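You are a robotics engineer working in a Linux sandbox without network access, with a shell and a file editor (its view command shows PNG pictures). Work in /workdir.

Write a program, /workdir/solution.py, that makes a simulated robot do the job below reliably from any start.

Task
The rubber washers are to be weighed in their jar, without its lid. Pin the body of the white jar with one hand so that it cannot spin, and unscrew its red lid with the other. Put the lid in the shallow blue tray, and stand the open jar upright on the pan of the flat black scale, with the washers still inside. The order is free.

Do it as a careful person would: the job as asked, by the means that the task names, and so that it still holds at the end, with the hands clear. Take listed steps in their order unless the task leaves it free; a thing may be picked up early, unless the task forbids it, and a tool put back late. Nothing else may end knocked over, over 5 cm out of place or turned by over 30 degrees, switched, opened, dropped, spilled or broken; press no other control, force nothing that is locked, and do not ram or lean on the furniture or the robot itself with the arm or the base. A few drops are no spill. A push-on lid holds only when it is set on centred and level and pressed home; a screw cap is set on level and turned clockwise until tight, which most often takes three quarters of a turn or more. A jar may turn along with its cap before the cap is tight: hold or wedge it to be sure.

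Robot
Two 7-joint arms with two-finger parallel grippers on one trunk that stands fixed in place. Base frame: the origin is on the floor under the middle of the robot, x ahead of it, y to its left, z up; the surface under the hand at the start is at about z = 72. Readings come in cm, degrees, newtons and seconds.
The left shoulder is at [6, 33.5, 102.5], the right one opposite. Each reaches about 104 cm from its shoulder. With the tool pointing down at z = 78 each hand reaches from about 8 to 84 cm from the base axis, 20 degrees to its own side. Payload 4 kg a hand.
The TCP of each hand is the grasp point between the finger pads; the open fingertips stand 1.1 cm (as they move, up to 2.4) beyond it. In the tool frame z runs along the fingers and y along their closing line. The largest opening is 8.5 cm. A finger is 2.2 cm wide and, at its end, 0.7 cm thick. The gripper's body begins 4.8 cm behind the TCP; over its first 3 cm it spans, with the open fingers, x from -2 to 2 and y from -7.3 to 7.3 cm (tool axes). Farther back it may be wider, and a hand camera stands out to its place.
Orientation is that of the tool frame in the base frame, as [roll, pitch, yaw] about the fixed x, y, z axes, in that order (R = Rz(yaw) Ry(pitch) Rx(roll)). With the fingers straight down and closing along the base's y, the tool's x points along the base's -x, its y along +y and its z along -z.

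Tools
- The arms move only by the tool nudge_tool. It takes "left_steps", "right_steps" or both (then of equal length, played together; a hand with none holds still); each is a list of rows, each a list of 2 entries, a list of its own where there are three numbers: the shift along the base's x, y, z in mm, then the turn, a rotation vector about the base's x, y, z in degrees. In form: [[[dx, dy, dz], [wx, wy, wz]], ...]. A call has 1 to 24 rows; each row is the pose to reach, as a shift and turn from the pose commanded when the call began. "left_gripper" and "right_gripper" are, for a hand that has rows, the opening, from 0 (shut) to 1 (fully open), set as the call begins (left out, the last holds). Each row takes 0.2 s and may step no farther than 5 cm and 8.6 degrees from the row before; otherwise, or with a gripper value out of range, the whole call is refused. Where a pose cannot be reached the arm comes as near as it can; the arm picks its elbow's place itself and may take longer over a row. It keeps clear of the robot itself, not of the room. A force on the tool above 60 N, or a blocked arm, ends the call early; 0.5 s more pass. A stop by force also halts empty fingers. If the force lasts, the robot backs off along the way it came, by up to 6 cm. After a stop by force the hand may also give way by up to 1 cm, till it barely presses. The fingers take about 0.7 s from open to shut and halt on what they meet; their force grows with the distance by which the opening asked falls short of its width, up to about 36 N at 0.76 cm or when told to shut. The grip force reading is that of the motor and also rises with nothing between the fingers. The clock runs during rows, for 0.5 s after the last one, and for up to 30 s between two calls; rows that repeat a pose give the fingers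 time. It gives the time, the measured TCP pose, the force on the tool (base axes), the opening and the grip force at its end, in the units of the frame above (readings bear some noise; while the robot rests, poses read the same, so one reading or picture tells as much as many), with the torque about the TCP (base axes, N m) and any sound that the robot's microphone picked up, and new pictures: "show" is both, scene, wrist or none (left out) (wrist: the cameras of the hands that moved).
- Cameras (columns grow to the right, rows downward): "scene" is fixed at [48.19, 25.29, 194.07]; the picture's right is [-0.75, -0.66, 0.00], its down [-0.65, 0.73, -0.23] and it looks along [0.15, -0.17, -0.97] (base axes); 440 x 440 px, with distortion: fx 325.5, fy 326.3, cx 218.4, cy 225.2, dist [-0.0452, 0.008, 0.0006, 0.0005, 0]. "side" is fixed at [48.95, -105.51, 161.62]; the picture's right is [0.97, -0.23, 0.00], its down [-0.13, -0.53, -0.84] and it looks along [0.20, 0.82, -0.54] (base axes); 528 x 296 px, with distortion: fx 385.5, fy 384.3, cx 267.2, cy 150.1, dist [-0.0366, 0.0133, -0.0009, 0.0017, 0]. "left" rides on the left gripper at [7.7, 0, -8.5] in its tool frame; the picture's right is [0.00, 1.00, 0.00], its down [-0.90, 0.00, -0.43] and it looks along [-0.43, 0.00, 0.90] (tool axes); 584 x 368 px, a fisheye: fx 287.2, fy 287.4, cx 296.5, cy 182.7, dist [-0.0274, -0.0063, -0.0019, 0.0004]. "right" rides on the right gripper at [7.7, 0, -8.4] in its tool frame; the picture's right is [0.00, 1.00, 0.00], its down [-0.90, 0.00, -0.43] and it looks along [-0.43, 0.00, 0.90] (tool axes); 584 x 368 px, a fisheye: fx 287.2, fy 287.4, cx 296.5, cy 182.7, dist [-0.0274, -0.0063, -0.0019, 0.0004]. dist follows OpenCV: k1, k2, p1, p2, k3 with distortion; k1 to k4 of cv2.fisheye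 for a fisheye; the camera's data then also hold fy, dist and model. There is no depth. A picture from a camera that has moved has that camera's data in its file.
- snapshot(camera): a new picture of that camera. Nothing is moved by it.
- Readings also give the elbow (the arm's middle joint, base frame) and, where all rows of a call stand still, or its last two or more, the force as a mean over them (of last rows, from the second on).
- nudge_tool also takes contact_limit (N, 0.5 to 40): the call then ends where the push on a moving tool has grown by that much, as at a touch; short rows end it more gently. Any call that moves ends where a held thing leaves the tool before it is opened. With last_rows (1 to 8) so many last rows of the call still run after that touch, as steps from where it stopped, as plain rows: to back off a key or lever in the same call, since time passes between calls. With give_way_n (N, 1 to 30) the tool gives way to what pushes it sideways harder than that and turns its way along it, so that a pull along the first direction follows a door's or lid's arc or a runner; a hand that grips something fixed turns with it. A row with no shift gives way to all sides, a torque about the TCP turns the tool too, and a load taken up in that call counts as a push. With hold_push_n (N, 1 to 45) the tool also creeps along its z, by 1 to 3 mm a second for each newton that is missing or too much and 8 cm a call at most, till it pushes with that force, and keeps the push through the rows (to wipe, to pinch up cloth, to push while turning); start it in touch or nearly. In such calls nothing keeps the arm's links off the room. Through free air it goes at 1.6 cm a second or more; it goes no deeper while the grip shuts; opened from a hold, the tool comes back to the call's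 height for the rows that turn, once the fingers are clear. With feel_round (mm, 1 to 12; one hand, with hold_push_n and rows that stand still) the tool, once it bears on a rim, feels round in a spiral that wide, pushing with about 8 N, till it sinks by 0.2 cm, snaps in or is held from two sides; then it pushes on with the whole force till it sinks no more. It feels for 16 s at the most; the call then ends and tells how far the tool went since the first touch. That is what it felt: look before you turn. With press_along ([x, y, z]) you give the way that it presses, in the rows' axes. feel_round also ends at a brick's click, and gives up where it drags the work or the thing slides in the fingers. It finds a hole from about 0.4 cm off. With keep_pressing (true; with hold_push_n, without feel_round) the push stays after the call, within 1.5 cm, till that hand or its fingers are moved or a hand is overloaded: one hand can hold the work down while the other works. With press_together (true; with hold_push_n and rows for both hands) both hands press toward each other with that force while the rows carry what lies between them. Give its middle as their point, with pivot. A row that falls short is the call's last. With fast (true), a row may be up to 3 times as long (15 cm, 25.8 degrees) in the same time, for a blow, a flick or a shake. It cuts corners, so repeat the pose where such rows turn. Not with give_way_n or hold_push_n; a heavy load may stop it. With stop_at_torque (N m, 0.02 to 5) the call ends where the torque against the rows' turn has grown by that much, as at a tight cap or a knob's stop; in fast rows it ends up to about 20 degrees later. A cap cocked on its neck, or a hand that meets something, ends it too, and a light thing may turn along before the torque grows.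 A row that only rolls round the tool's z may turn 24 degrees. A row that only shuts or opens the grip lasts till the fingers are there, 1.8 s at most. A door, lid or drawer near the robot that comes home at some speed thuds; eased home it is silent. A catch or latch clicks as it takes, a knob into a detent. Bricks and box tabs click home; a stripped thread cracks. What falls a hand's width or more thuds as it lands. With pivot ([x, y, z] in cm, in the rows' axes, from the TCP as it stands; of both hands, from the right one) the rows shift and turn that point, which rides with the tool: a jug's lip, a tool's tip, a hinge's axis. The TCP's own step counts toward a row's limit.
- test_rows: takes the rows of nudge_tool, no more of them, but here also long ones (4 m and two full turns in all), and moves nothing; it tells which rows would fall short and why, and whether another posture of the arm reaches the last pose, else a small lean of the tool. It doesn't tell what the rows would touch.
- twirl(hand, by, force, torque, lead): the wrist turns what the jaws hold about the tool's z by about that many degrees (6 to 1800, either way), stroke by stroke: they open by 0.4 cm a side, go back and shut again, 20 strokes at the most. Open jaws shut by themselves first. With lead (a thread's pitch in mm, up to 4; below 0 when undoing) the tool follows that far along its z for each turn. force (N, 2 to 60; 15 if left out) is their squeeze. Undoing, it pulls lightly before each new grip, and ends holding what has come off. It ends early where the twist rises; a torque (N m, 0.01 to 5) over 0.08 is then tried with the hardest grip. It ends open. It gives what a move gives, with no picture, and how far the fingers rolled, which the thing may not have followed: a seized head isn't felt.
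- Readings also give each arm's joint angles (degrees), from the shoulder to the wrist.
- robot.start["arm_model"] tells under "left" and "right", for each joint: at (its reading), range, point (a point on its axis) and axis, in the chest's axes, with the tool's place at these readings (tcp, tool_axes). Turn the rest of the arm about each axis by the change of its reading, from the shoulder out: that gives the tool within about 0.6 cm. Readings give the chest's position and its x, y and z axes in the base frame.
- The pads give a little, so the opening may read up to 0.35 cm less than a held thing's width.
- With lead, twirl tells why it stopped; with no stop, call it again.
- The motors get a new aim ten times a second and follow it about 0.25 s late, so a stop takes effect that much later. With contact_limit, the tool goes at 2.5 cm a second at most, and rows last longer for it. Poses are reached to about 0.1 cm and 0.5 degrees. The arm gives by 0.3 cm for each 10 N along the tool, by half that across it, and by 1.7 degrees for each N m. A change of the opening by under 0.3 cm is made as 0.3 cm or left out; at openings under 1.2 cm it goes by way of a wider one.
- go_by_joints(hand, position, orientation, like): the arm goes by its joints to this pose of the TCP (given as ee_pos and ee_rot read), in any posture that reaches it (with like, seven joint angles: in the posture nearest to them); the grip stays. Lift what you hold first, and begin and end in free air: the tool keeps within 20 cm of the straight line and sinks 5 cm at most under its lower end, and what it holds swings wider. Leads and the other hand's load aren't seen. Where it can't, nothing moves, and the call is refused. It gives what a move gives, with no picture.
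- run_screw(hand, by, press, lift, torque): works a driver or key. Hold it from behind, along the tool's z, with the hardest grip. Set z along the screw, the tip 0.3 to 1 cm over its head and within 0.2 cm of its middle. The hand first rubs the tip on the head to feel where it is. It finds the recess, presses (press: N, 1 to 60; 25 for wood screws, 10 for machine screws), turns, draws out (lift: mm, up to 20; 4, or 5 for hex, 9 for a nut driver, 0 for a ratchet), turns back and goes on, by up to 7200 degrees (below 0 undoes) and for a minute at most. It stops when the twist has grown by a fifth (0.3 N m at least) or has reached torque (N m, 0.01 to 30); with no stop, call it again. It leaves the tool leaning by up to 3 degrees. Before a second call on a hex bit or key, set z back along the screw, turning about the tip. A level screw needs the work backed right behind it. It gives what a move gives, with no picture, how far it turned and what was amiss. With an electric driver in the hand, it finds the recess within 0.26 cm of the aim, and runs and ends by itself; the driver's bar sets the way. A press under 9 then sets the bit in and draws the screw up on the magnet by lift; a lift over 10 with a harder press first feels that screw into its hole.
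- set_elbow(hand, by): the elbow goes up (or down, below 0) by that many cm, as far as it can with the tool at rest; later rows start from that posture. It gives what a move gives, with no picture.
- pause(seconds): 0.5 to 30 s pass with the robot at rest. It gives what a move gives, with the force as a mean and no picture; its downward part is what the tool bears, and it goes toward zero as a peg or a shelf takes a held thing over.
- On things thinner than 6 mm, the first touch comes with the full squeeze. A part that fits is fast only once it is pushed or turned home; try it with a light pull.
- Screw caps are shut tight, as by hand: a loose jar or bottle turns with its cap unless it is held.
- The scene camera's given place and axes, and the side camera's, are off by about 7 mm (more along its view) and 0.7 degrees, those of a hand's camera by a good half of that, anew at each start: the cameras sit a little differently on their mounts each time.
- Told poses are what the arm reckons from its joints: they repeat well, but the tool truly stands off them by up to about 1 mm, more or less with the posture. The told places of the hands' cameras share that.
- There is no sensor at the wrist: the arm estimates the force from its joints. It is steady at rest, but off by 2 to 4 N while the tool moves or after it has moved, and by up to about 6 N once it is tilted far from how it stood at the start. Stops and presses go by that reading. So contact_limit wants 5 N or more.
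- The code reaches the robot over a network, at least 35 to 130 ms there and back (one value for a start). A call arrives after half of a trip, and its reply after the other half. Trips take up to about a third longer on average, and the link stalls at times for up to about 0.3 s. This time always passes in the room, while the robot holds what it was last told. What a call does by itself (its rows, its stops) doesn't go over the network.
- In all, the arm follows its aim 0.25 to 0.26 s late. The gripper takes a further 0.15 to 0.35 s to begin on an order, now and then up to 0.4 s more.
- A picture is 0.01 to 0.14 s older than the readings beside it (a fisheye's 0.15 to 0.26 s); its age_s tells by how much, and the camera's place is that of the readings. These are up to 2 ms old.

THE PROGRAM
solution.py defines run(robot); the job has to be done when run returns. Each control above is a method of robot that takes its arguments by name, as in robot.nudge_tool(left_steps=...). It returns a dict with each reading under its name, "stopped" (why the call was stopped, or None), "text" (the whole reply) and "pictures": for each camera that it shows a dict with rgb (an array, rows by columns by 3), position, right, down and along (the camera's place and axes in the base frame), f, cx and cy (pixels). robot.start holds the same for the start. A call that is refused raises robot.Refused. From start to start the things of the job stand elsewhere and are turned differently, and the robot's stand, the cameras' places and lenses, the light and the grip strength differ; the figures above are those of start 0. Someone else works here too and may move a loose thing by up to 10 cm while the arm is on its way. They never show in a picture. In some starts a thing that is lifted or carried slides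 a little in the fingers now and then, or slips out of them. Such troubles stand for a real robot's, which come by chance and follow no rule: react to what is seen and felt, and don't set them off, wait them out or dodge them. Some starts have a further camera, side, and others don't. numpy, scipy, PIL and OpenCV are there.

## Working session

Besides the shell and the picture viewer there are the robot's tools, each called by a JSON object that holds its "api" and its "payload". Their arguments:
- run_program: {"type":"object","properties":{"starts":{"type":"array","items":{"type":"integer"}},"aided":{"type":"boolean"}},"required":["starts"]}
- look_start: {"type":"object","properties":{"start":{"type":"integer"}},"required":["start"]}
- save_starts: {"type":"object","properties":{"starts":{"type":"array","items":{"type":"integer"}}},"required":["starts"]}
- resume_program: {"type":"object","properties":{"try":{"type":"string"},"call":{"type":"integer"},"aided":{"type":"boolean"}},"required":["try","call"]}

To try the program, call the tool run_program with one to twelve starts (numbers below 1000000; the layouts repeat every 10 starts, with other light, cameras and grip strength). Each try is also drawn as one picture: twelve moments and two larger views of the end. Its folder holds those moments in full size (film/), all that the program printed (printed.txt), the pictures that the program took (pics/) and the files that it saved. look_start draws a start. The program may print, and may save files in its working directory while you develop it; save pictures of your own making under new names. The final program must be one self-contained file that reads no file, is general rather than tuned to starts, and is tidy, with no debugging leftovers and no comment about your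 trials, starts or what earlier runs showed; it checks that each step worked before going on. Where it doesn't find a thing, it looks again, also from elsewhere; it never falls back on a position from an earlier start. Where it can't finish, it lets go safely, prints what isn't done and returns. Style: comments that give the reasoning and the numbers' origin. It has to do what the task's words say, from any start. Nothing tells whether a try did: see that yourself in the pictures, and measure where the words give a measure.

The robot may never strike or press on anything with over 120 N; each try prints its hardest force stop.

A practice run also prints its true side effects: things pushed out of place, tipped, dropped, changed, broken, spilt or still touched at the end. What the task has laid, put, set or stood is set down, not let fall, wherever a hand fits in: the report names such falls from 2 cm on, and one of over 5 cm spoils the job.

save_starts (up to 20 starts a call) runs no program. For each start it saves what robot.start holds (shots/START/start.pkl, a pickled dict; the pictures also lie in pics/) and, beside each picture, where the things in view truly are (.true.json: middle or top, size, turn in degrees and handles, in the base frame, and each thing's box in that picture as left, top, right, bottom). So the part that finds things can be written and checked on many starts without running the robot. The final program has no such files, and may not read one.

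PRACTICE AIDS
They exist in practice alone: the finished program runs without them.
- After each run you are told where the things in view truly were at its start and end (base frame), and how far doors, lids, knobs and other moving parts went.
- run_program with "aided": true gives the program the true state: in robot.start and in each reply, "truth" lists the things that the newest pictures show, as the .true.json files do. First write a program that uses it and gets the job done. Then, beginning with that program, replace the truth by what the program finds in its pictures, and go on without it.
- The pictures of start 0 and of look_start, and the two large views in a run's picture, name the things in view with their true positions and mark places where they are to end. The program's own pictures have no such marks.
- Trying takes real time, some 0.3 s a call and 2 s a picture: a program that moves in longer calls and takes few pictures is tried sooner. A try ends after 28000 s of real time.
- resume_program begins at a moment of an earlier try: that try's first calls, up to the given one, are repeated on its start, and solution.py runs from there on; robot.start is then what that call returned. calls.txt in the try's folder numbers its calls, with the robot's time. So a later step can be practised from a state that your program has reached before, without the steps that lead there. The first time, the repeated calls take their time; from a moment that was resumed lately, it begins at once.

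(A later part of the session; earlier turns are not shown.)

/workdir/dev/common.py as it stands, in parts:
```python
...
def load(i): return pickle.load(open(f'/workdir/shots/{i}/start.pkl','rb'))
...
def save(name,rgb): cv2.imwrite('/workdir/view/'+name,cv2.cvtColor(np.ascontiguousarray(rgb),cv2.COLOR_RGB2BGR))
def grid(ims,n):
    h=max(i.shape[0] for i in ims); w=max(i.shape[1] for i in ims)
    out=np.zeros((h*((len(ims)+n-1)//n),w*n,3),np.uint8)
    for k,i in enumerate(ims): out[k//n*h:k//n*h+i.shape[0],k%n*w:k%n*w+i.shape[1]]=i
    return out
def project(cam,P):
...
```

{"api": "resume_program", "payload": {"try": "002_start4", "call": 11, "aided": true}}

```text
start 4: the program ran to its end; ended at 82 s after 42 calls; force stops 0; side effects: washer jar is still touched; washer jar/cap is still touched; picture: runs/004_start4/film.png
truly, at the start (base frame, cm): washer jar middle [64.0, 0.0, 76.0], turned -70.0 degrees; washer jar lid middle [64.0, 0.0, 79.5], turned -70.0 degrees; stock tray middle [69.7, 30.4, 73.7], turned -92.0 degrees; kitchen scale pan top [80.8, -31.0, 83.8], turned -90.0 degrees; brass tap middle [49.3, -20.2, 73.4], turned -91.0 degrees; brass tap handle middle [53.4, -20.1, 73.0], turned to 0.0 degrees (shut 0.0, open 90.0); kitchen scale tare button middle [70.4, -36.5, 83.9], slid to -0.0 (shut 0.0, open 0.2); black-lever tap middle [63.3, 30.1, 73.6], turned -28.0 degrees; kitchen scale middle [79.0, -31.0, 82.9], turned -90.0 degrees; black-lever tap handle middle [66.9, 33.1, 73.2], turned to 0.0 degrees (shut 0.0, open 90.0); tee-handled tap middle [63.5, 41.4, 73.8], turned -37.0 degrees; wooden footstool middle [80.8, -31.5, 77.0], turned -55.0 degrees; ball valve middle [76.0, 31.3, 74.1], turned -1.0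 degrees; tee-handled tap handle middle [65.8, 44.8, 73.5], turned to 0.0 degrees (shut 0.0, open 90.0); ball valve handle middle [76.0, 34.3, 73.3], turned to 0.0 degrees (shut 0.0, open 90.0)
truly, at the end (base frame, cm): washer jar middle [51.0, 0.1, 76.5], turned -55.0 degrees; washer jar lid middle [51.0, 0.2, 84.2], turned -135.0 degrees; stock tray middle [69.7, 30.4, 73.7], turned -92.0 degrees; kitchen scale pan top [80.8, -31.0, 83.8], turned -90.0 degrees; rubber washer middle [49.6, -1.1, 73.0], turned -55.0 degrees; rubber washer middle [52.0, -1.4, 73.0], turned -55.0 degrees; rubber washer middle [49.9, 1.5, 73.0], turned -55.0 degrees; brass tap middle [49.3, -20.2, 73.4], turned -91.0 degrees; brass tap handle middle [53.4, -20.1, 73.0], turned to 0.0 degrees (shut 0.0, open 90.0); black-lever tap middle [63.3, 30.1, 73.6], turned -28.0 degrees; black-lever tap handle middle [66.9, 33.1, 73.2], turned to 0.0 degrees (shut 0.0, open 90.0); white cement pack middle [88.8, -10.5, 75.0]; ball valve middle [76.0, 31.3, 74.1], turned -1.0 degrees; kitchen scale tare button middle [70.4, -36.5, 83.9], slid to -0.0 (shut 0.0, open 0.2); kitchen scale middle [79.0, -31.0, 82.9], turned -90.0 degrees; ball valve handle middle [76.0, 34.3, 73.3], turned to 0.0 degrees (shut 0.0, open 90.0)
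truly, parts that move: brass tap handle turns from 0 (shut) to 90 (open) degrees: 0 at the start, 0 to 0 on the way, 0 at the end; kitchen scale tare button slides from 0 (shut) to 2 (open) mm: -0 at the start, -0 to -0 on the way, -0 at the end; black-lever tap handle turns from 0 (shut) to 90 (open) degrees: 0 at the start, 0 to 0 on the way, 0 at the end; tee-handled tap handle turns from 0 (shut) to 90 (open) degrees: 0 at the start, 0 to 0 on the way, 0 at the end; ball valve handle turns from 0 (shut) to 90 (open) degrees: 0 at the start, 0 to 0 on the way, 0 at the end
, -0.5, -1.2] T [0.36, -0.06, -0.19] w 8.53 0.0 
back t 59.6 left [51.01, 0.16, 83.21] [180.0, 25.1, 24.9] F [-1.3, -1.7, -0.2] T [0.55, -0.02, -0.26] w 8.53 0.1 
down t 60.9 left [50.96, 0.11, 80.74] [180.0, 25.2, 25.0] F [-1.3, -1.4, 0.0] T [0.35, -0.12, -0.02] w 8.53 0.0 
shut t 62.6 left [51.06, 0.13, 80.73] [-180.0, 25.2, 25.1] F [-0.7, -0.8, 0.1] T [0.26, -0.14, 0.03] w 8.05 47.5 
turn t 64.9 left [51.03, 0.15, 80.81] [-179.9, 25.1, 94.8] F [0.7, -0.9, 3.0] T [0.39, 0.12, 0.15] w 8.05 48.1 
     lid [51.0, 0.2, 80.2] 155.0 0 jar [51.0, 0.1, 76.5] -55.0 0 R [50.78, -0.28, 76.74] [-0.2, -2.5, 7.3] [-0.04, 0.03, 0.24]
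pull t 66.2 left [51.0, 0.14, 80.89] [180.0, 25.0, 94.7] F [0.8, -0.4, -8.2] T [0.35, -0.02, 0.18] w 8.0 47.3 
     lid [51.0, 0.2, 80.3] 154.0 0 jar [51.0, 0.2, 76.6] -55.0 0 R [50.76, -0.27, 76.83] [-0.8, -2.6, 9.1] [0.01, 0.0, 0.19]
relax t 67.7 left [51.02, 0.11, 80.8] [-179.9, 25.1, 94.7] F [0.1, -0.4, 3.1] T [0.41, 0.0, 0.23] w 8.05 47.5 
open t 69.6 left [50.99, 0.13, 80.75] [180.0, 25.1, 95.2] F [-0.9, -0.9, -0.4] T [0.41, 0.02, 0.12] w 8.53 0.1 
up t 70.4 left [50.99, 0.07, 83.23] [180.0, 25.1, 95.2] F [-2.1, -1.4, -0.2] T [0.3, -0.22, 0.12] w 8.53 0.1 
back t 72.8 left [51.03, 0.09, 83.37] [179.8, 24.9, 24.8] F [0.3, -2.0, 0.5] T [0.44, 0.04, -0.24] w 8.53 0.0 
down t 74.2 left [50.99, 0.07, 80.83] [179.9, 25.0, 24.9] F [-1.4, -1.8, -0.7] T [0.38, -0.28, 0.05] w 8.53 0.0 
shut t 76.0 left [50.98, 0.09, 80.87] [179.8, 25.0, 25.0] F [-0.6, -1.6, -0.3] T [0.39, -0.19, 0.0] w 7.95 47.2 
turn t 78.4 left [51.05, 0.14, 80.93] [-179.9, 25.1, 95.3] F [-0.4, -0.8, 2.3] T [0.3, -0.02, 0.14] w 7.95 47.6 
     lid [51.0, 0.2, 80.3] -135.0 0 jar [51.0, 0.2, 76.4] -55.0 0 R [50.82, -0.25, 76.74] [-0.3, -1.4, 6.9] [-0.11, -0.11, 0.26]
pull t 79.6 left [51.04, 0.1, 81.34] [180.0, 25.1, 94.9] F [-1.2, -0.3, -0.6] T [0.19, -0.18, 0.06] w 7.95 47.8 
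     lid [51.0, 0.2, 80.7] -135.0 0 jar [51.0, 0.1, 76.5] -55.0 0 R [50.82, -0.28, 76.75] [-0.2, -1.7, 7.5] [-0.06, -0.07, 0.28]
pull2 t 80.8 left [51.01, 0.09, 81.84] [180.0, 25.1, 94.9] F [-0.6, -0.5, -0.6] T [0.21, 0.05, -0.09] w 7.95 47.4 
     lid [51.0, 0.2, 81.2] -135.0 0 jar [51.0, 0.1, 76.5] -55.0 0 R [50.82, -0.28, 76.75] [-0.3, -1.8, 7.5] [-0.06, -0.08, 0.28]
off t 81.6 left [51.02, 0.16, 84.89] [180.0, 25.1, 94.9] F [-0.1, -0.9, 0.5] T [0.5, 0.05, 0.1] w 7.95 47.4 
     lid [51.0, 0.2, 84.2] -135.0 0 jar [51.0, 0.1, 76.5] -55.0 0 R [50.83, -0.28, 76.75] [-0.5, -1.9, 7.8] [-0.18, 0.07, 0.26]
```

```bash
cd /workdir; cat $(ls -d runs/* | tail -1)/printed.txt | cut -c1-170 | head -70
```

```text
l1 t 33.2 left [51.09, 0.11, 83.13] [179.9, 24.7, 60.0] F [-0.3, -1.4, 1.7] T [0.45, -0.12, -0.21] w 8.53 0.2 
back t 34.8 left [51.04, 0.13, 83.13] [179.9, 24.8, 25.0] F [0.9, -1.2, -0.3] T [0.51, 0.15, -0.22] w 8.53 0.1 
down t 36.1 left [51.0, 0.11, 80.57] [179.9, 24.9, 25.2] F [-0.7, -1.5, 0.1] T [0.55, -0.06, 0.0] w 8.53 0.1 
shut t 38.0 left [51.01, 0.1, 80.65] [179.8, 24.8, 24.9] F [0.4, -1.0, -0.1] T [0.46, -0.03, -0.16] w 7.92 47.2 
turn t 40.3 left [51.06, 0.11, 80.73] [179.7, 24.9, 94.7] F [0.2, -1.6, 3.3] T [0.45, -0.01, 0.0] w 7.92 46.7 
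     lid [51.0, 0.2, 80.1] 15.0 0 jar [51.0, 0.2, 76.5] -55.0 0 R [50.82, -0.26, 76.75] [-0.5, -1.7, 7.7] [-0.04, 0.01, 0.31]
pull t 41.5 left [51.0, 0.13, 80.8] [179.6, 24.7, 94.6] F [1.5, -1.4, -7.7] T [0.54, -0.04, 0.05] w 7.92 47.5 
     lid [51.0, 0.2, 80.1] 15.0 0 jar [51.0, 0.2, 76.5] -55.0 0 R [50.77, -0.25, 76.81] [-0.9, -1.9, 9.8] [-0.02, -0.15, 0.3]
relax t 43.1 left [51.05, 0.09, 80.72] [179.7, 24.9, 94.6] F [1.0, -1.1, 4.2] T [0.6, 0.18, 0.02] w 7.92 46.6 
open t 44.8 left [50.93, 0.15, 80.57] [179.7, 24.9, 95.1] F [0.2, 0.0, 0.9] T [0.33, 0.11, -0.02] w 8.53 0.0 
up t 45.6 left [51.03, 0.16, 83.09] [179.7, 24.9, 95.1] F [-0.5, -0.5, -0.5] T [0.36, -0.16, -0.05] w 8.53 0.1 
back t 47.9 left [51.05, 0.2, 83.1] [179.8, 25.0, 24.8] F [-0.4, -1.3, -0.2] T [0.38, -0.1, -0.07] w 8.53 0.1 
down t 49.3 left [51.0, 0.1, 80.6] [179.8, 25.1, 25.0] F [-0.1, -1.7, 1.5] T [0.39, -0.13, -0.12] w 8.53 0.2 
shut t 51.0 left [50.99, 0.11, 80.64] [179.8, 25.1, 25.0] F [0.2, -2.1, 1.4] T [0.43, -0.11, -0.16] w 8.05 47.5 
turn t 53.3 left [51.02, 0.17, 80.71] [179.8, 25.2, 94.8] F [1.2, -2.8, 2.5] T [0.49, 0.11, -0.05] w 8.05 47.6 
     lid [51.0, 0.2, 80.1] 85.0 0 jar [51.0, 0.2, 76.5] -55.0 0 R [50.77, -0.21, 76.74] [0.6, -0.9, 7.5] [-0.08, -0.04, 0.34]
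pull t 54.5 left [50.97, 0.19, 80.76] [179.7, 25.1, 94.8] F [1.9, -3.0, -5.5] T [0.42, -0.1, -0.09] w 8.05 47.1 
     lid [50.9, 0.2, 80.2] 85.0 0 jar [50.9, 0.2, 76.5] -55.0 0 R [50.72, -0.18, 76.79] [-0.6, -0.9, 8.3] [-0.07, -0.12, 0.3]
relax t 55.3 left [51.04, 0.1, 80.72] [179.8, 25.2, 94.7] F [-0.3, -1.5, 2.3] T [0.49, 0.09, -0.1] w 8.05 47.8 
open t 56.5 left [51.02, 0.13, 80.62] [179.8, 25.2, 94.7] F [0.6, -1.2, -0.3] T [0.45, 0.16, -0.26] w 8.53 0.1 
up t 57.2 left [51.01, 0.13, 83.2] [179.7, 25.2, 94.7] F [-0.4, -0.5, -1.2] T [0.36, -0.06, -0.19] w 8.53 0.0 
back t 59.6 left [51.01, 0.16, 83.21] [180.0, 25.1, 24.9] F [-1.3, -1.7, -0.2] T [0.55, -0.02, -0.26] w 8.53 0.1 
down t 60.9 left [50.96, 0.11, 80.74] [180.0, 25.2, 25.0] F [-1.3, -1.4, 0.0] T [0.35, -0.12, -0.02] w 8.53 0.0 
shut t 62.6 left [51.06, 0.13, 80.73] [-180.0, 25.2, 25.1] F [-0.7, -0.8, 0.1] T [0.26, -0.14, 0.03] w 8.05 47.5 
turn t 64.9 left [51.03, 0.15, 80.81] [-179.9, 25.1, 94.8] F [0.7, -0.9, 3.0] T [0.39, 0.12, 0.15] w 8.05 48.1 
     lid [51.0, 0.2, 80.2] 155.0 0 jar [51.0, 0.1, 76.5] -55.0 0 R [50.78, -0.28, 76.74] [-0.2, -2.5, 7.3] [-0.04, 0.03, 0.24]
pull t 66.2 left [51.0, 0.14, 80.89] [180.0, 25.0, 94.7] F [0.8, -0.4, -8.2] T [0.35, -0.02, 0.18] w 8.0 47.3 
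     lid [51.0, 0.2, 80.3] 154.0 0 jar [51.0, 0.2, 76.6] -55.0 0 R [50.76, -0.27, 76.83] [-0.8, -2.6, 9.1] [0.01, 0.0, 0.19]
relax t 67.7 left [51.02, 0.11, 80.8] [-179.9, 25.1, 94.7] F [0.1, -0.4, 3.1] T [0.41, 0.0, 0.23] w 8.05 47.5 
open t 69.6 left [50.99, 0.13, 80.75] [180.0, 25.1, 95.2] F [-0.9, -0.9, -0.4] T [0.41, 0.02, 0.12] w 8.53 0.1 
up t 70.4 left [50.99, 0.07, 83.23] [180.0, 25.1, 95.2] F [-2.1, -1.4, -0.2] T [0.3, -0.22, 0.12] w 8.53 0.1 
back t 72.8 left [51.03, 0.09, 83.37] [179.8, 24.9, 24.8] F [0.3, -2.0, 0.5] T [0.44, 0.04, -0.24] w 8.53 0.0 
down t 74.2 left [50.99, 0.07, 80.83] [179.9, 25.0, 24.9] F [-1.4, -1.8, -0.7] T [0.38, -0.28, 0.05] w 8.53 0.0 
shut t 76.0 left [50.98, 0.09, 80.87] [179.8, 25.0, 25.0] F [-0.6, -1.6, -0.3] T [0.39, -0.19, 0.0] w 7.95 47.2 
turn t 78.4 left [51.05, 0.14, 80.93] [-179.9, 25.1, 95.3] F [-0.4, -0.8, 2.3] T [0.3, -0.02, 0.14] w 7.95 47.6 
     lid [51.0, 0.2, 80.3] -135.0 0 jar [51.0, 0.2, 76.4] -55.0 0 R [50.82, -0.25, 76.74] [-0.3, -1.4, 6.9] [-0.11, -0.11, 0.26]
pull t 79.6 left [51.04, 0.1, 81.34] [180.0, 25.1, 94.9] F [-1.2, -0.3, -0.6] T [0.19, -0.18, 0.06] w 7.95 47.8 
     lid [51.0, 0.2, 80.7] -135.0 0 jar [51.0, 0.1, 76.5] -55.0 0 R [50.82, -0.28, 76.75] [-0.2, -1.7, 7.5] [-0.06, -0.07, 0.28]
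pull2 t 80.8 left [51.01, 0.09, 81.84] [180.0, 25.1, 94.9] F [-0.6, -0.5, -0.6] T [0.21, 0.05, -0.09] w 7.95 47.4 
     lid [51.0, 0.2, 81.2] -135.0 0 jar [51.0, 0.1, 76.5] -55.0 0 R [50.82, -0.28, 76.75] [-0.3, -1.8, 7.5] [-0.06, -0.08, 0.28]
off t 81.6 left [51.02, 0.16, 84.89] [180.0, 25.1, 94.9] F [-0.1, -0.9, 0.5] T [0.5, 0.05, 0.1] w 7.95 47.4 
     lid [51.0, 0.2, 84.2] -135.0 0 jar [51.0, 0.1, 76.5] -55.0 0 R [50.83, -0.28, 76.75] [-0.5, -1.9, 7.8] [-0.18, 0.07, 0.26]
```

```bash
cd /workdir/dev; python3 -c "
from common import *
from base import *
ims=[]
for i in range(20):
  for h in('left','right'):
    s=load(i); c=s['pictures'][h]
    R=Rot.from_euler('xyz',s[h+'_ee_rot'],degrees=True).as_matrix(); p=np.array(s[h+'_ee_pos'])
    if i<8 : print(i,h,((c['position']-p)@R).round(2),(c['along']@R).round(3),c['f'],c['fy'],c['cx'],c['cy'],c['dist'],c['rgb'].shape,s[h+'_grip_width'])
    if (i,h) in((4,'left'),(6,'left'),(7,'right')):
      for sg in(-1,1):
        pts=np.array([[1.1,4.965,-2.6],[1.1,4.965,1.1],[1.1,4.265,1.1],[-1.1,4.265,1.1],[-1.1,4.265,-2.6],[1.1,4.265,-2.6],[1.1,4.265,1.1]])*[1,sg,1]
        u=project(c,p+pts@R.T); x0=120 if sg<0 else 380; y0=215
        im=cv2.resize(c['rgb'][y0:y0+110,x0:x0+100],None,fx=6,fy=6,interpolation=cv2.INTER_CUBIC)
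        im=(255*(im/255.)**0.6).astype(np.uint8)
        cv2.polylines(im,[((u-[x0,y0]+.5)*6).astype(np.int32)],False,(255,0,0),1); ims.append(im)
save('s.png',grid([ims[k] for k in(0,2,4,1,3,5)],3))
"
```

```text
0 left [ 7.71  0.11 -8.47] [-0.43  -0.001  0.903] 287.2 287.4 296.5 182.7 [-0.0274 -0.0063 -0.0019  0.0004] (368, 584, 3) 8.53
0 right [ 7.79 -0.03 -8.31] [-0.43   0.     0.903] 287.2 287.4 296.5 182.7 [-0.0274 -0.0063 -0.0019  0.0004] (368, 584, 3) 8.53
1 left [ 7.74  0.13 -8.44] [-0.431 -0.     0.902] 287.2 287.4 296.5 182.7 [-0.0274 -0.0063 -0.0019  0.0004] (368, 584, 3) 8.52
1 right [ 7.8  -0.03 -8.3 ] [-0.432  0.001  0.902] 287.2 287.4 296.5 182.7 [-0.0274 -0.0063 -0.0019  0.0004] (368, 584, 3) 8.52
2 left [ 7.75  0.12 -8.46] [-0.43  -0.     0.903] 287.2 287.4 296.5 182.7 [-0.0274 -0.0063 -0.0019  0.0004] (368, 584, 3) 8.53
2 right [ 7.79 -0.03 -8.33] [-0.43  -0.     0.903] 287.2 287.4 296.5 182.7 [-0.0274 -0.0063 -0.0019  0.0004] (368, 584, 3) 8.53
3 left [ 7.73  0.11 -8.44] [-0.431  0.002  0.903] 287.2 287.4 296.5 182.7 [-0.0274 -0.0063 -0.0019  0.0004] (368, 584, 3) 8.51
3 right [ 7.77 -0.02 -8.35] [-0.431  0.002  0.902] 287.2 287.4 296.5 182.7 [-0.0274 -0.0063 -0.0019  0.0004] (368, 584, 3) 8.51
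4 left [ 7.74  0.14 -8.44] [-0.432 -0.001  0.902] 287.2 287.4 296.5 182.7 [-0.0274 -0.0063 -0.0019  0.0004] (368, 584, 3) 8.53
4 right [ 7.79 -0.04 -8.28] [-0.431  0.     0.902] 287.2 287.4 296.5 182.7 [-0.0274 -0.0063 -0.0019  0.0004] (368, 584, 3) 8.53
5 left [ 7.71  0.11 -8.45] [-0.431 -0.     0.902] 287.2 287.4 296.5 182.7 [-0.0274 -0.0063 -0.0019  0.0004] (368, 584, 3) 8.53
5 right [ 7.77 -0.05 -8.35] [-0.43   0.     0.903] 287.2 287.4 296.5 182.7 [-0.0274 -0.0063 -0.0019  0.0004] (368, 584, 3) 8.53
6 left [ 7.73  0.1  -8.45] [-0.431  0.     0.902] 287.2 287.4 296.5 182.7 [-0.0274 -0.0063 -0.0019  0.0004] (368, 584, 3) 8.51
6 right [ 7.79 -0.05 -8.34] [-0.432  0.     0.902] 287.2 287.4 296.5 182.7 [-0.0274 -0.0063 -0.0019  0.0004] (368, 584, 3) 8.51
7 left [ 7.72  0.12 -8.45] [-0.431  0.001  0.902] 287.2 287.4 296.5 182.7 [-0.0274 -0.0063 -0.0019  0.0004] (368, 584, 3) 8.53
7 right [ 7.77 -0.05 -8.33] [-0.43   0.001  0.903] 287.2 287.4 296.5 182.7 [-0.0274 -0.0063 -0.0019  0.0004] (368, 584, 3) 8.53
```

View /workdir/view/s.png

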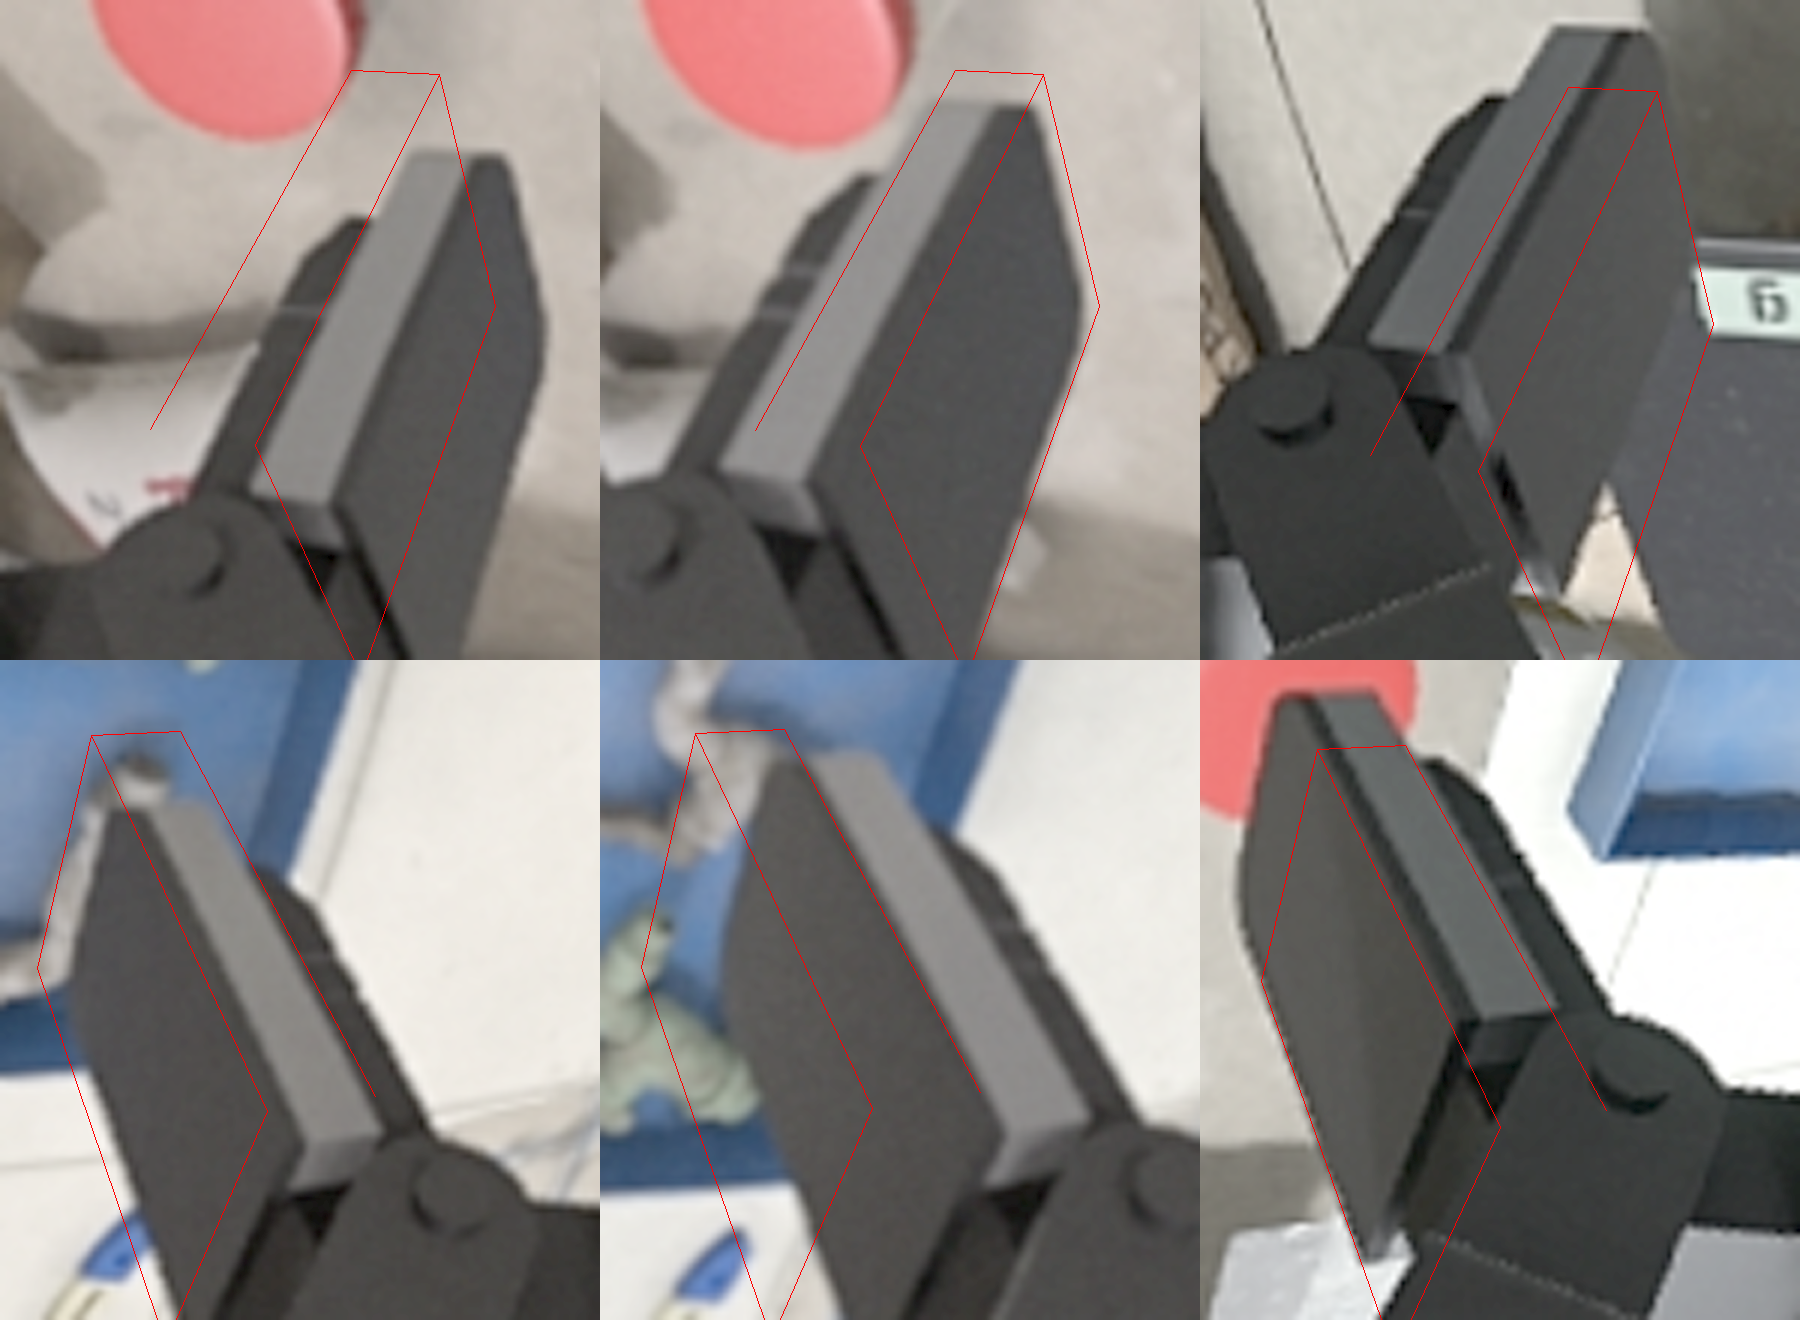

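```bash
cd /workdir/dev; cat > p1_geom.py <<'E'
import numpy as np
import cv2
from scipy.ndimage import map_coordinates
from scipy.optimize import least_squares
from scipy.spatial.transform import Rotation

UP = np.array([0.0, 0.0, 1.0])

TABLE_Z = 72.0
JAR_R, JAR_H = 4.0, 8.0
LID_R, LID_H = 4.0, 1.6
LID_TOP = 8.3
TRAY_HALF, TRAY_RIM, TRAY_FLOOR = (18.0, 13.5), 3.5, 0.6
SCALE_HALF = (11.0, 8.5)


def heading(deg):
    """The level unit vector at this angle from the base's x."""
    return np.array([np.cos(np.radians(deg)), np.sin(np.radians(deg)), 0.0])


def bearing(v):
    return float(np.degrees(np.arctan2(v[1], v[0])))


def wrap(deg):
    return (deg + 180.0) % 360.0 - 180.0


def spin(rotvec_deg):
    return Rotation.from_rotvec(rotvec_deg, degrees=True).as_matrix()


def unit(v):
    return v / np.linalg.norm(v, axis=-1, keepdims=True)


def sample(image, uv):
    """The values of a one-channel image at pixel places (..., 2), interpolated."""
    return map_coordinates(image, [uv[..., 1], uv[..., 0]], order=1, mode='nearest')


class View:
    """A picture with its lens and its camera's place; axes holds right, down, along as columns."""

    def __init__(self, picture, position=None, axes=None):
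        self.rgb = np.asarray(picture['rgb'], np.float32)
        self.focal = np.array([picture['f'], picture.get('fy', picture['f'])], float)
        self.centre = np.array([picture['cx'], picture['cy']], float)
        self.fisheye = picture.get('model') == 'fisheye'
        self.dist = np.asarray(picture.get('dist', np.zeros(5)), float)
        told = np.stack([picture[k] for k in ('right', 'down', 'along')], 1)
        self.axes = Rotation.from_matrix(told).as_matrix() if axes is None else axes
        self.position = np.asarray(picture['position'] if position is None else position, float)
        self.blind = np.zeros(self.rgb.shape[:2], np.float32)

    def pixels(self, local):
        """Pixel places of points in the camera's own axes; far outside if behind it."""
        x, y, z = np.moveaxis(local, -1, 0)
        k = self.dist
        if self.fisheye:
            r = np.maximum(np.hypot(x, y), 1e-9)
            angle = np.arctan2(r, z)
            a2 = angle ** 2
            s = angle * (1 + a2 * (k[0] + a2 * (k[1] + a2 * (k[2] + a2 * k[3])))) / r
            u, v = x * s, y * s
        else:
            a, b = x / np.maximum(z, 1e-3), y / np.maximum(z, 1e-3)
            r2 = a * a + b * b
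            s = 1 + r2 * (k[0] + r2 * (k[1] + r2 * k[4]))
            u = a * s + 2 * k[2] * a * b + k[3] * (r2 + 2 * a * a)
            v = b * s + k[2] * (r2 + 2 * b * b) + 2 * k[3] * a * b
        uv = np.stack([u, v], -1) * self.focal + self.centre
        return np.where((z > 0.2 * np.hypot(x, y))[..., None], uv, -1e3)

    def project(self, points):
        return self.pixels((np.asarray(points, float) - self.position) @ self.axes)

    def rays(self, uv):
        """Unit directions in the base frame through pixels (n, 2)."""
        matrix = np.array([[self.focal[0], 0, self.centre[0]], [0, self.focal[1], self.centre[1]], [0, 0, 1]])
        undistort = cv2.fisheye.undistortPoints if self.fisheye else cv2.undistortPoints
        flat = undistort(np.asarray(uv, float).reshape(-1, 1, 2), matrix, self.dist).reshape(-1, 2)
        return unit(np.c_[flat, np.ones(len(flat))]) @ self.axes.T

    def on_level(self, uv, z):
        """Where the rays through pixels meet the level z."""
        rays = self.rays(uv)
        return self.position + rays * ((z - self.position[2]) / np.minimum(rays[:, 2], -1e-3))[:, None]

    def sees(self, uv, margin=2):
        height, width = self.blind.shape
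        inside = ((uv >= margin) & (uv <= [width - 1 - margin, height - 1 - margin])).all(-1)
        return inside & (sample(self.blind, uv) < 0.01)


def find_edges(signal, uv, normals, reach):
    """Along each normal, the steepest rise of signal within reach pixels: its offset and its slope."""
    steps = np.arange(-reach - 0.5, reach + 0.51, 0.25)
    profile = sample(signal, uv[:, None] + steps[None, :, None] * normals[:, None])
    slope, steps = profile[:, 4:] - profile[:, :-4], steps[2:-2]
    best = slope.argmax(1)
    peak = slope.max(1)
    weight = np.maximum(slope - 0.5 * peak[:, None], 0) * (np.abs(steps - steps[best][:, None]) <= 1.5)
    offset = (weight * steps).sum(1) / np.maximum(weight.sum(1), 1e-9)
    return offset, np.where((best > 0) & (best < len(steps) - 1), peak, 0.0)


def pad_outline():
    """Points on the open pads' outline in the tool frame, each with a step that points outward."""
    inner, outer, half, tip = 4.265, 4.965, 1.1, 1.15
    edges = [((half, inner + 0.1, tip), (half, outer - 0.1, tip), (0, 0, 1), 8),
             ((half, outer, tip - 0.1), (half, outer, tip - 0.8), (0, 1, 0), 6),
             ((half - 0.3, inner, tip), (-half + 0.3, inner, tip), (0, -1, 0), 10),
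             ((-half, inner, tip - 0.4), (-half, inner, tip - 3.2), (0, -1, 0), 14)]
    points = np.concatenate([np.linspace(a, b, n) for a, b, _, n in edges])
    along = np.concatenate([np.tile(unit(np.subtract(b, a)), (n, 1)) for a, b, _, n in edges])
    out = np.concatenate([np.tile(o, (n, 1)) for _, _, o, n in edges])
    return [np.concatenate([p, p * [1, -1, 1]]) for p in (points, along, out)]


def outline_normals(project, points, along, out):
    """Pixel places of outline points and the outline's outward normals in the picture."""
    uv = project(points)
    tangent = project(points + 0.01 * along) - uv + 1e-12
    normals = unit(np.stack([tangent[:, 1], -tangent[:, 0]], 1))
    return uv, normals * np.sign(((project(points + 0.01 * out) - uv) * normals).sum(1))[:, None]


def calibrate_mount(views, position, axes):
    """The hand camera's true place in the tool frame, from pictures of the open fingers."""
    lens = views[0]
    signals = [np.log(cv2.GaussianBlur(v.rgb.max(2), (0, 0), 0.6) + 25) for v in views]
    points, along, out = pad_outline()

    def project(x, p):
        return lens.pixels((p - position - x[..., None, :3]) @ (axes @ spin(x[3:]) if x.ndim == 1 else axes))

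    _, normals = outline_normals(lambda p: project(np.zeros(6), p), points, along, out)
    shift = np.zeros(3)
    for span, count, gap in ((1.3, 27, 2.0), (0.12, 9, 1.0)):
        steps = np.linspace(-span, span, count)
        shifts = shift + np.stack(np.meshgrid(steps, steps, steps), -1).reshape(-1, 3)
        uv = project(shifts, points)
        rise = sum(np.clip(sample(s, uv + gap * normals) - sample(s, uv - gap * normals), -0.1, 0.3) for s in signals)
        shift = shifts[rise.sum(1).argmax()]
    x = np.r_[shift, 0, 0, 0]
    for reach in (2.5, 2.0):
        uv, normals = outline_normals(lambda p: project(x, p), points, along, out)
        found = [find_edges(s, uv, normals, reach) for s in signals]
        offset, slope = (np.array([f[k] for f in found]) for k in (0, 1))
        weight = np.clip(slope / 0.15, 0, 1) / np.sqrt(len(views))

        def misfit(y):
            moved = ((project(y, points) - uv) * normals).sum(1)
            return np.r_[((moved - offset) * weight).ravel() / 1.0, y[:3] / 0.4, y[3:] / 0.3]
        x = least_squares(misfit, x, loss='soft_l1', f_scale=0.5).x
    moved = ((project(x, points) - uv) * normals).sum(1)
    agree = ((np.abs(moved - offset) < 0.8) & (slope > 0.05)).any(0).mean()
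    return position + x[:3], axes @ spin(x[3:]), agree, x
E
cat > t_cal.py <<'E'
from common import *
from p1_geom import *
import time
X=[];ims=[]
for i in range(20):
  for h in('left','right'):
    s=load(i); c=s['pictures'][h]; v=View(c)
    R=Rotation.from_euler('xyz',s[h+'_ee_rot'],degrees=True).as_matrix(); p=np.array(s[h+'_ee_pos'])
    t=time.time(); pos,ax,ag,x=calibrate_mount([v],(v.position-p)@R,R.T@v.axes); X.append(np.r_[x,pos])
    print(i,h,x.round(2),round(ag,2),round(time.time()-t,2))
    if ag<.75 or i==4:
        u=v.pixels((pad_outline()[0]-pos)@ax)
        im=cv2.resize(c['rgb'][205:325,130:480],None,fx=2.5,fy=2.5,interpolation=cv2.INTER_CUBIC); im=(255*(im/255.)**0.6).astype(np.uint8)
        for q in (u-[130,205]+.5)*2.5: cv2.circle(im,tuple(map(int,q)),1,(255,0,0),-1)
        cv2.putText(im,f'{i}{h}',(400,20),0,.6,(255,255,0),1); ims.append(im)
X=np.array(X); print(X[::2].mean(0).round(2),X[1::2].mean(0).round(2),X.std(0).round(2))
save('s.png',grid(ims[:8],2))
E
python3 t_cal.py
```

```text
0 left [ 0.06  0.01 -0.19  2.91  0.09  0.13] 0.57 0.37
0 right [ 0.19 -0.36 -0.26  0.16  1.24  0.03] 0.45 0.23
1 left [ 0.09 -0.31  0.31  0.32 -0.18  0.59] 0.49 0.23
1 right [-0.57 -0.17  0.48  0.82  0.52 -0.19] 0.49 0.22
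2 left [-0.5  -0.23  0.41  2.44 -0.04 -0.06] 0.5 0.21
2 right [-0.03 -0.43 -0.37  0.11  1.15  0.17] 0.41 0.22
3 left [-0.1   0.24 -0.19  2.18  0.07 -0.19] 0.54 0.22
3 right [-0.3   0.14 -0.07  2.48 -0.03  0.01] 0.49 0.22
4 left [ 0.45 -0.27 -0.17  1.08 -0.05  0.92] 0.54 0.22
4 right [ 0.15 -0.37  0.    0.64  0.03  0.19] 0.46 0.25
5 left [-0.37 -0.03 -0.12  1.45  0.07 -0.02] 0.5 0.22
5 right [-0.2   0.26 -0.18  1.55  0.28 -0.12] 0.49 0.22
6 left [-0.55 -0.24  0.78  0.24  0.02  0.05] 0.59 0.22
6 right [-0.2  -0.26 -0.35  0.06  1.23  0.02] 0.5 0.22
7 left [-0.37 -0.43 -0.93  3.65  0.01  0.2 ] 0.59 0.23
7 right [-0.51  0.13 -0.5   1.44  0.25 -0.07] 0.54 0.22
8 left [ 0.03  0.01  1.14  1.44 -0.11  0.51] 0.59 0.22
8 right [ 0.1  -0.06 -0.45  1.93  0.11  0.23] 0.55 0.23
9 left [-0.07  0.12  0.06  3.42  0.12  0.1 ] 0.59 0.24
9 right [-0.34  0.15 -0.1   1.89  0.09  0.32] 0.47 0.21
10 left [-0.32  0.3  -0.35  2.04 -0.06  0.03] 0.43 0.22
10 right [-0.35  0.04 -0.12  0.25  0.23  0.09] 0.43 0.21
11 left [-0.02 -0.41 -0.21  0.44 -0.43 -0.36] 0.59 0.21
11 right [ 0.08  0.04 -1.09  2.74  0.11  0.08] 0.51 0.23
12 left [-0.28 -0.28  0.38  1.26  0.02  0.01] 0.66 0.21
12 right [-0.11  0.2   0.64  0.8   0.76  0.14] 0.53 0.23
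13 left [-1.03 -0.39  0.45  2.68  0.05  0.21] 0.37 0.22
13 right [-0.53  0.49  0.26  0.99 -0.03  0.51] 0.67 0.24
14 left [-0.51  0.04 -0.12  3.18  0.07  0.11] 0.54 0.26
14 right [-0.3   0.52 -0.17  1.9   0.16  0.32] 0.57 0.22
15 left [-0.24 -0.07  0.67  1.56 -0.39 -0.29] 0.57 0.22
15 right [-0.02 -0.62  0.25  0.35  1.73  0.06] 0.37 0.23
16 left [-0.08 -0.41 -0.35  2.86 -0.05 -0.15] 0.51 0.22
16 right [-1.08  0.12  0.17  2.24  0.06  0.02] 0.57 0.23
17 left [-0.04  0.31 -0.79  2.41  0.04  0.02] 0.59 0.22
17 right [-0.68  0.46 -0.27  2.3   0.12  0.02] 0.46 0.21
18 left [-0.65 -0.12 -0.22  3.41  0.    0.08] 0.54 0.23
18 right [-0.5   0.09  0.11  2.67  0.07 -0.01] 0.5 0.22
19 left [ 0.25 -0.09 -0.03  3.43  0.09 -0.15] 0.51 0.22
19 right [-0.79 -0.09 -0.33  3.66  0.03 -0.09] 0.5 0.21
[-0.21 -0.11  0.03  2.12 -0.03  0.09  7.51  0.01 -8.42] [-0.3   0.01 -0.12  1.45  0.41  0.09  7.48 -0.02 -8.45] [0.33 0.28 0.44 1.1  0.43 0.24 0.33 0.27 0.44]
```

View /workdir/view/s.png

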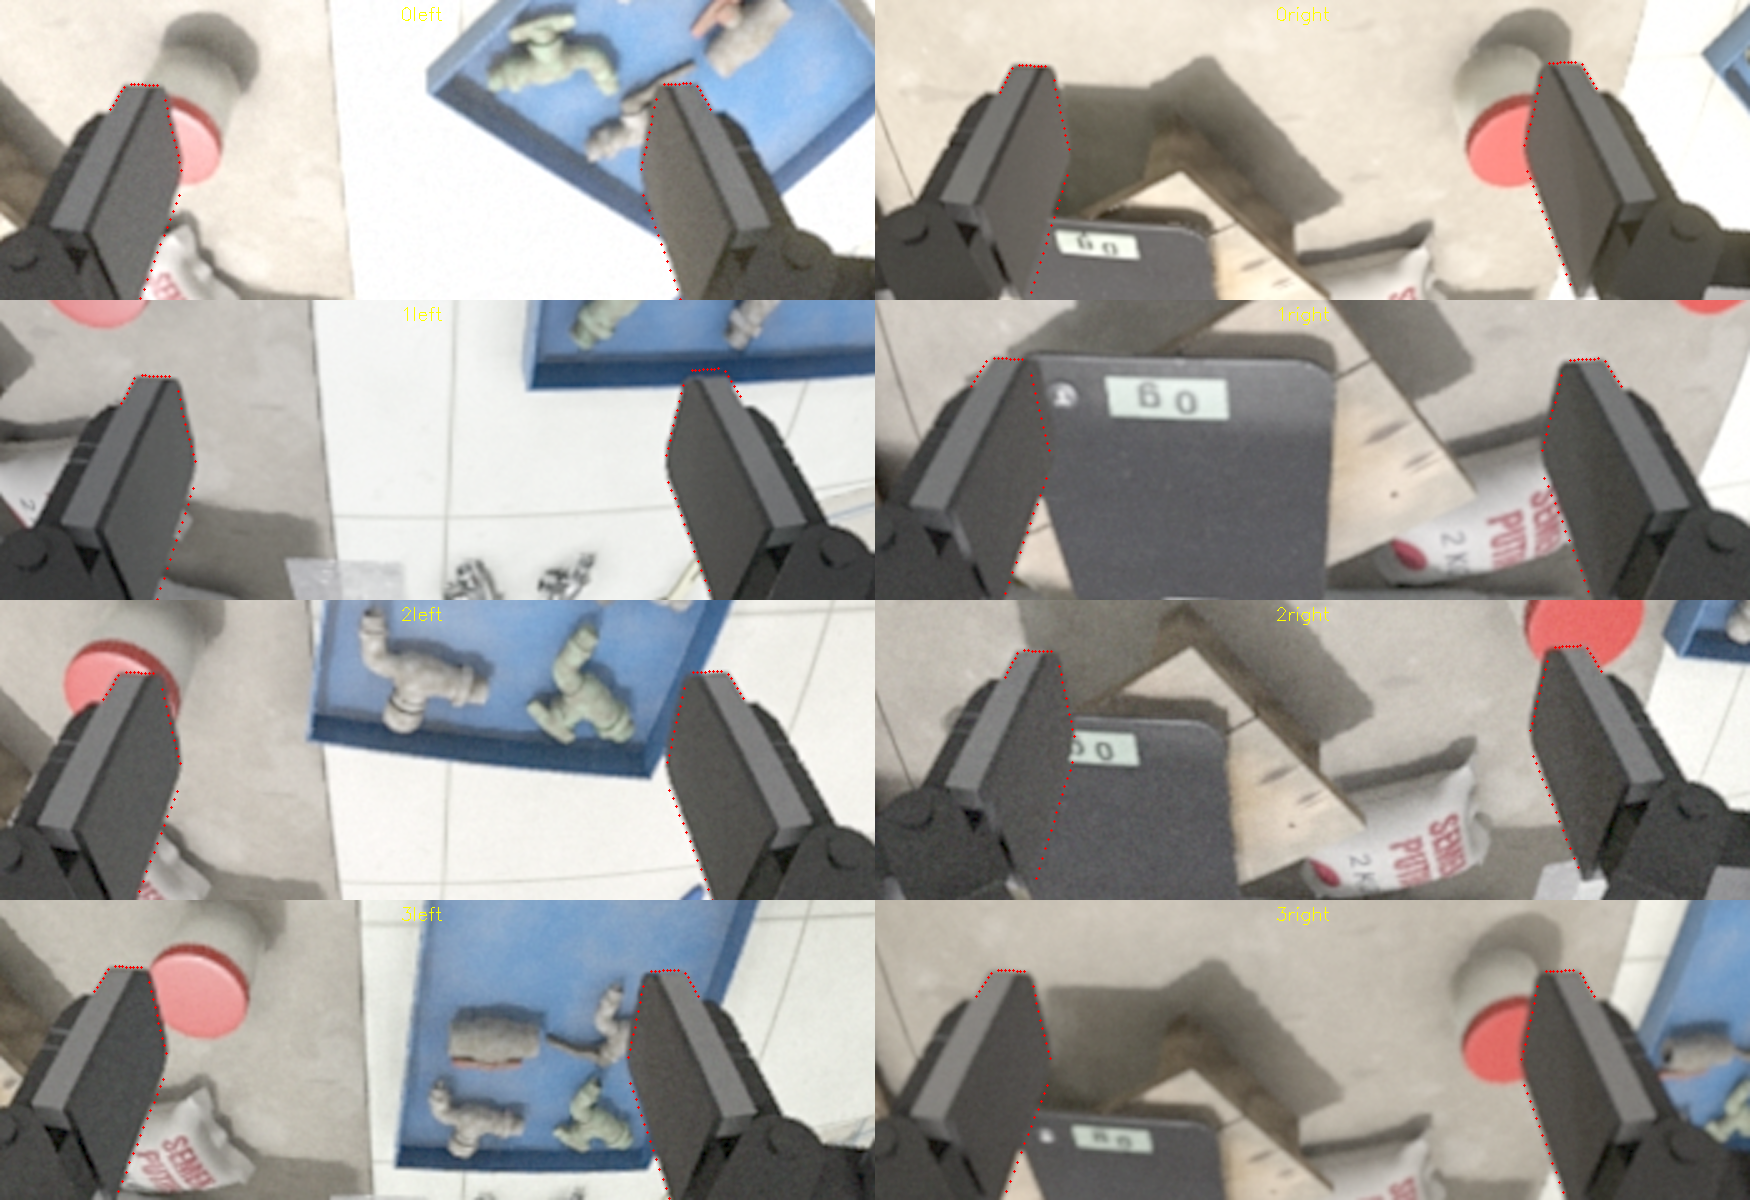

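```bash
cd /workdir/dev; cat > t_learn.py <<'E'
from common import *
import p1_geom as G
from p1_geom import *
D=[]
for i in range(20):
  for h in('left','right'):
    s=load(i); c=s['pictures'][h]; v=View(c)
    R=Rotation.from_euler('xyz',s[h+'_ee_rot'],degrees=True).as_matrix(); p=np.array(s[h+'_ee_pos'])
    D.append((v,(v.position-p)@R,R.T@v.axes,np.log(cv2.GaussianBlur(v.rgb.max(2),(0,0),0.6)+25)))
E0=np.array([[(1.1,4.365,1.15),(1.1,4.865,1.15)],[(1.1,4.965,1.05),(1.1,4.965,.35)],[(.8,4.265,1.15),(-.8,4.265,1.15)],[(-1.1,4.265,.75),(-1.1,4.265,-2.05)]])
O=np.array([(0,0,1),(0,1,0),(0,-1,0),(0,-1,0)],float); N=[8,6,10,14]
def outline(m):
    E=E0+m.reshape(4,2,1)*O[:,None]
    P=np.concatenate([np.linspace(a,b,n) for (a,b),n in zip(E,N)]); A=np.concatenate([np.tile(unit(b-a),(n,1)) for (a,b),n in zip(E,N)]); U=np.concatenate([np.tile(o,(n,1)) for o,n in zip(O,N)])
    return [np.concatenate([p,p*[1,-1,1]]) for p in(P,A,U)]
m=np.zeros(8)
for it in range(4):
    G.pad_outline=lambda: outline(m)
    obs=[];X=[];ag=[]
    for v,p,a,s in D:
        r=calibrate_mount([v],p,a); x=r[3]; X.append(x); ag.append(r[2])
        uv,n=outline_normals(lambda q:v.pixels((q-r[0])@r[1]),*outline(m))
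        off,sl=find_edges(s,uv,n,3); obs.append((uv+off[:,None]*n,n,np.clip(sl/.15,0,1)))
    X=np.array(X); print(it,'agree',np.mean(ag).round(2),np.min(ag).round(2),X[::2].mean(0).round(2),X[1::2].mean(0).round(2),X.std(0).round(2))
    def f(y):
        P=outline(y[:8])[0]; out=[]
        for k,((v,p,a,s),(t,n,w)) in enumerate(zip(D,obs)):
            x=y[8+6*k:14+6*k]
            e=((v.pixels((P-p-x[:3])@(a@spin(x[3:])))-t)*n).sum(1)*w
            out+=[np.sign(e)*np.sqrt(2*.25*(np.sqrt(1+e*e/.25)-1)),x[:3]/.4,x[3:]/.15]
        return np.concatenate(out)
    y=least_squares(f,np.r_[m,X.ravel()],max_nfev=12).x; m=y[:8]; print((E0+m.reshape(4,2,1)*O[:,None]).round(3).tolist())
print(np.round(ag,2))
E
python3 t_learn.py
```

```text
0 agree 0.52 0.37 [-0.21 -0.11  0.03  2.12 -0.03  0.09] [-0.3   0.01 -0.12  1.45  0.41  0.09] [0.33 0.28 0.44 1.1  0.43 0.24]
[[[1.1, 4.365, 0.872], [1.1, 4.865, 0.91]], [[1.1, 4.933, 1.05], [1.1, 4.947, 0.35]], [[0.8, 4.272, 1.15], [-0.8, 4.306, 1.15]], [[-1.1, 4.318, 0.75], [-1.1, 4.314, -2.05]]]
1 agree 0.87 0.57 [ 0.1  -0.14  0.12  0.03  0.08 -0.02] [-0.07  0.08 -0.15 -0.01  0.04  0.01] [0.34 0.27 0.44 0.06 0.09 0.19]
[[[1.1, 4.365, 0.846], [1.1, 4.865, 0.884]], [[1.1, 4.877, 1.05], [1.1, 4.933, 0.35]], [[0.8, 4.272, 1.15], [-0.8, 4.277, 1.15]], [[-1.1, 4.305, 0.75], [-1.1, 4.301, -2.05]]]
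2 agree 0.86 0.57 [ 0.07 -0.14  0.15  0.02  0.09 -0.02] [-0.11  0.09 -0.13 -0.01  0.01  0.01] [0.34 0.27 0.44 0.06 0.09 0.19]
[[[1.1, 4.365, 0.847], [1.1, 4.865, 0.881]], [[1.1, 4.852, 1.05], [1.1, 4.94, 0.35]], [[0.8, 4.274, 1.15], [-0.8, 4.275, 1.15]], [[-1.1, 4.306, 0.75], [-1.1, 4.301, -2.05]]]
3 agree 0.86 0.57 [ 0.07 -0.14  0.15  0.02  0.09 -0.02] [-0.11  0.09 -0.13 -0.01  0.01  0.01] [0.34 0.27 0.44 0.05 0.09 0.19]
[[[1.1, 4.365, 0.851], [1.1, 4.865, 0.886]], [[1.1, 4.841, 1.05], [1.1, 4.946, 0.35]], [[0.8, 4.274, 1.15], [-0.8, 4.275, 1.15]], [[-1.1, 4.307, 0.75], [-1.1, 4.303, -2.05]]]
[0.87 0.57 0.8  0.78 0.96 0.74 0.95 0.86 0.88 0.84 0.91 0.84 0.79 0.75
 0.95 0.87 0.88 0.8  0.96 0.95 0.88 0.84 0.86 0.82 0.92 0.83 0.92 0.83
 0.95 0.83 0.89 0.68 0.93 0.92 0.95 0.92 0.82 0.82 0.93 0.88]
```

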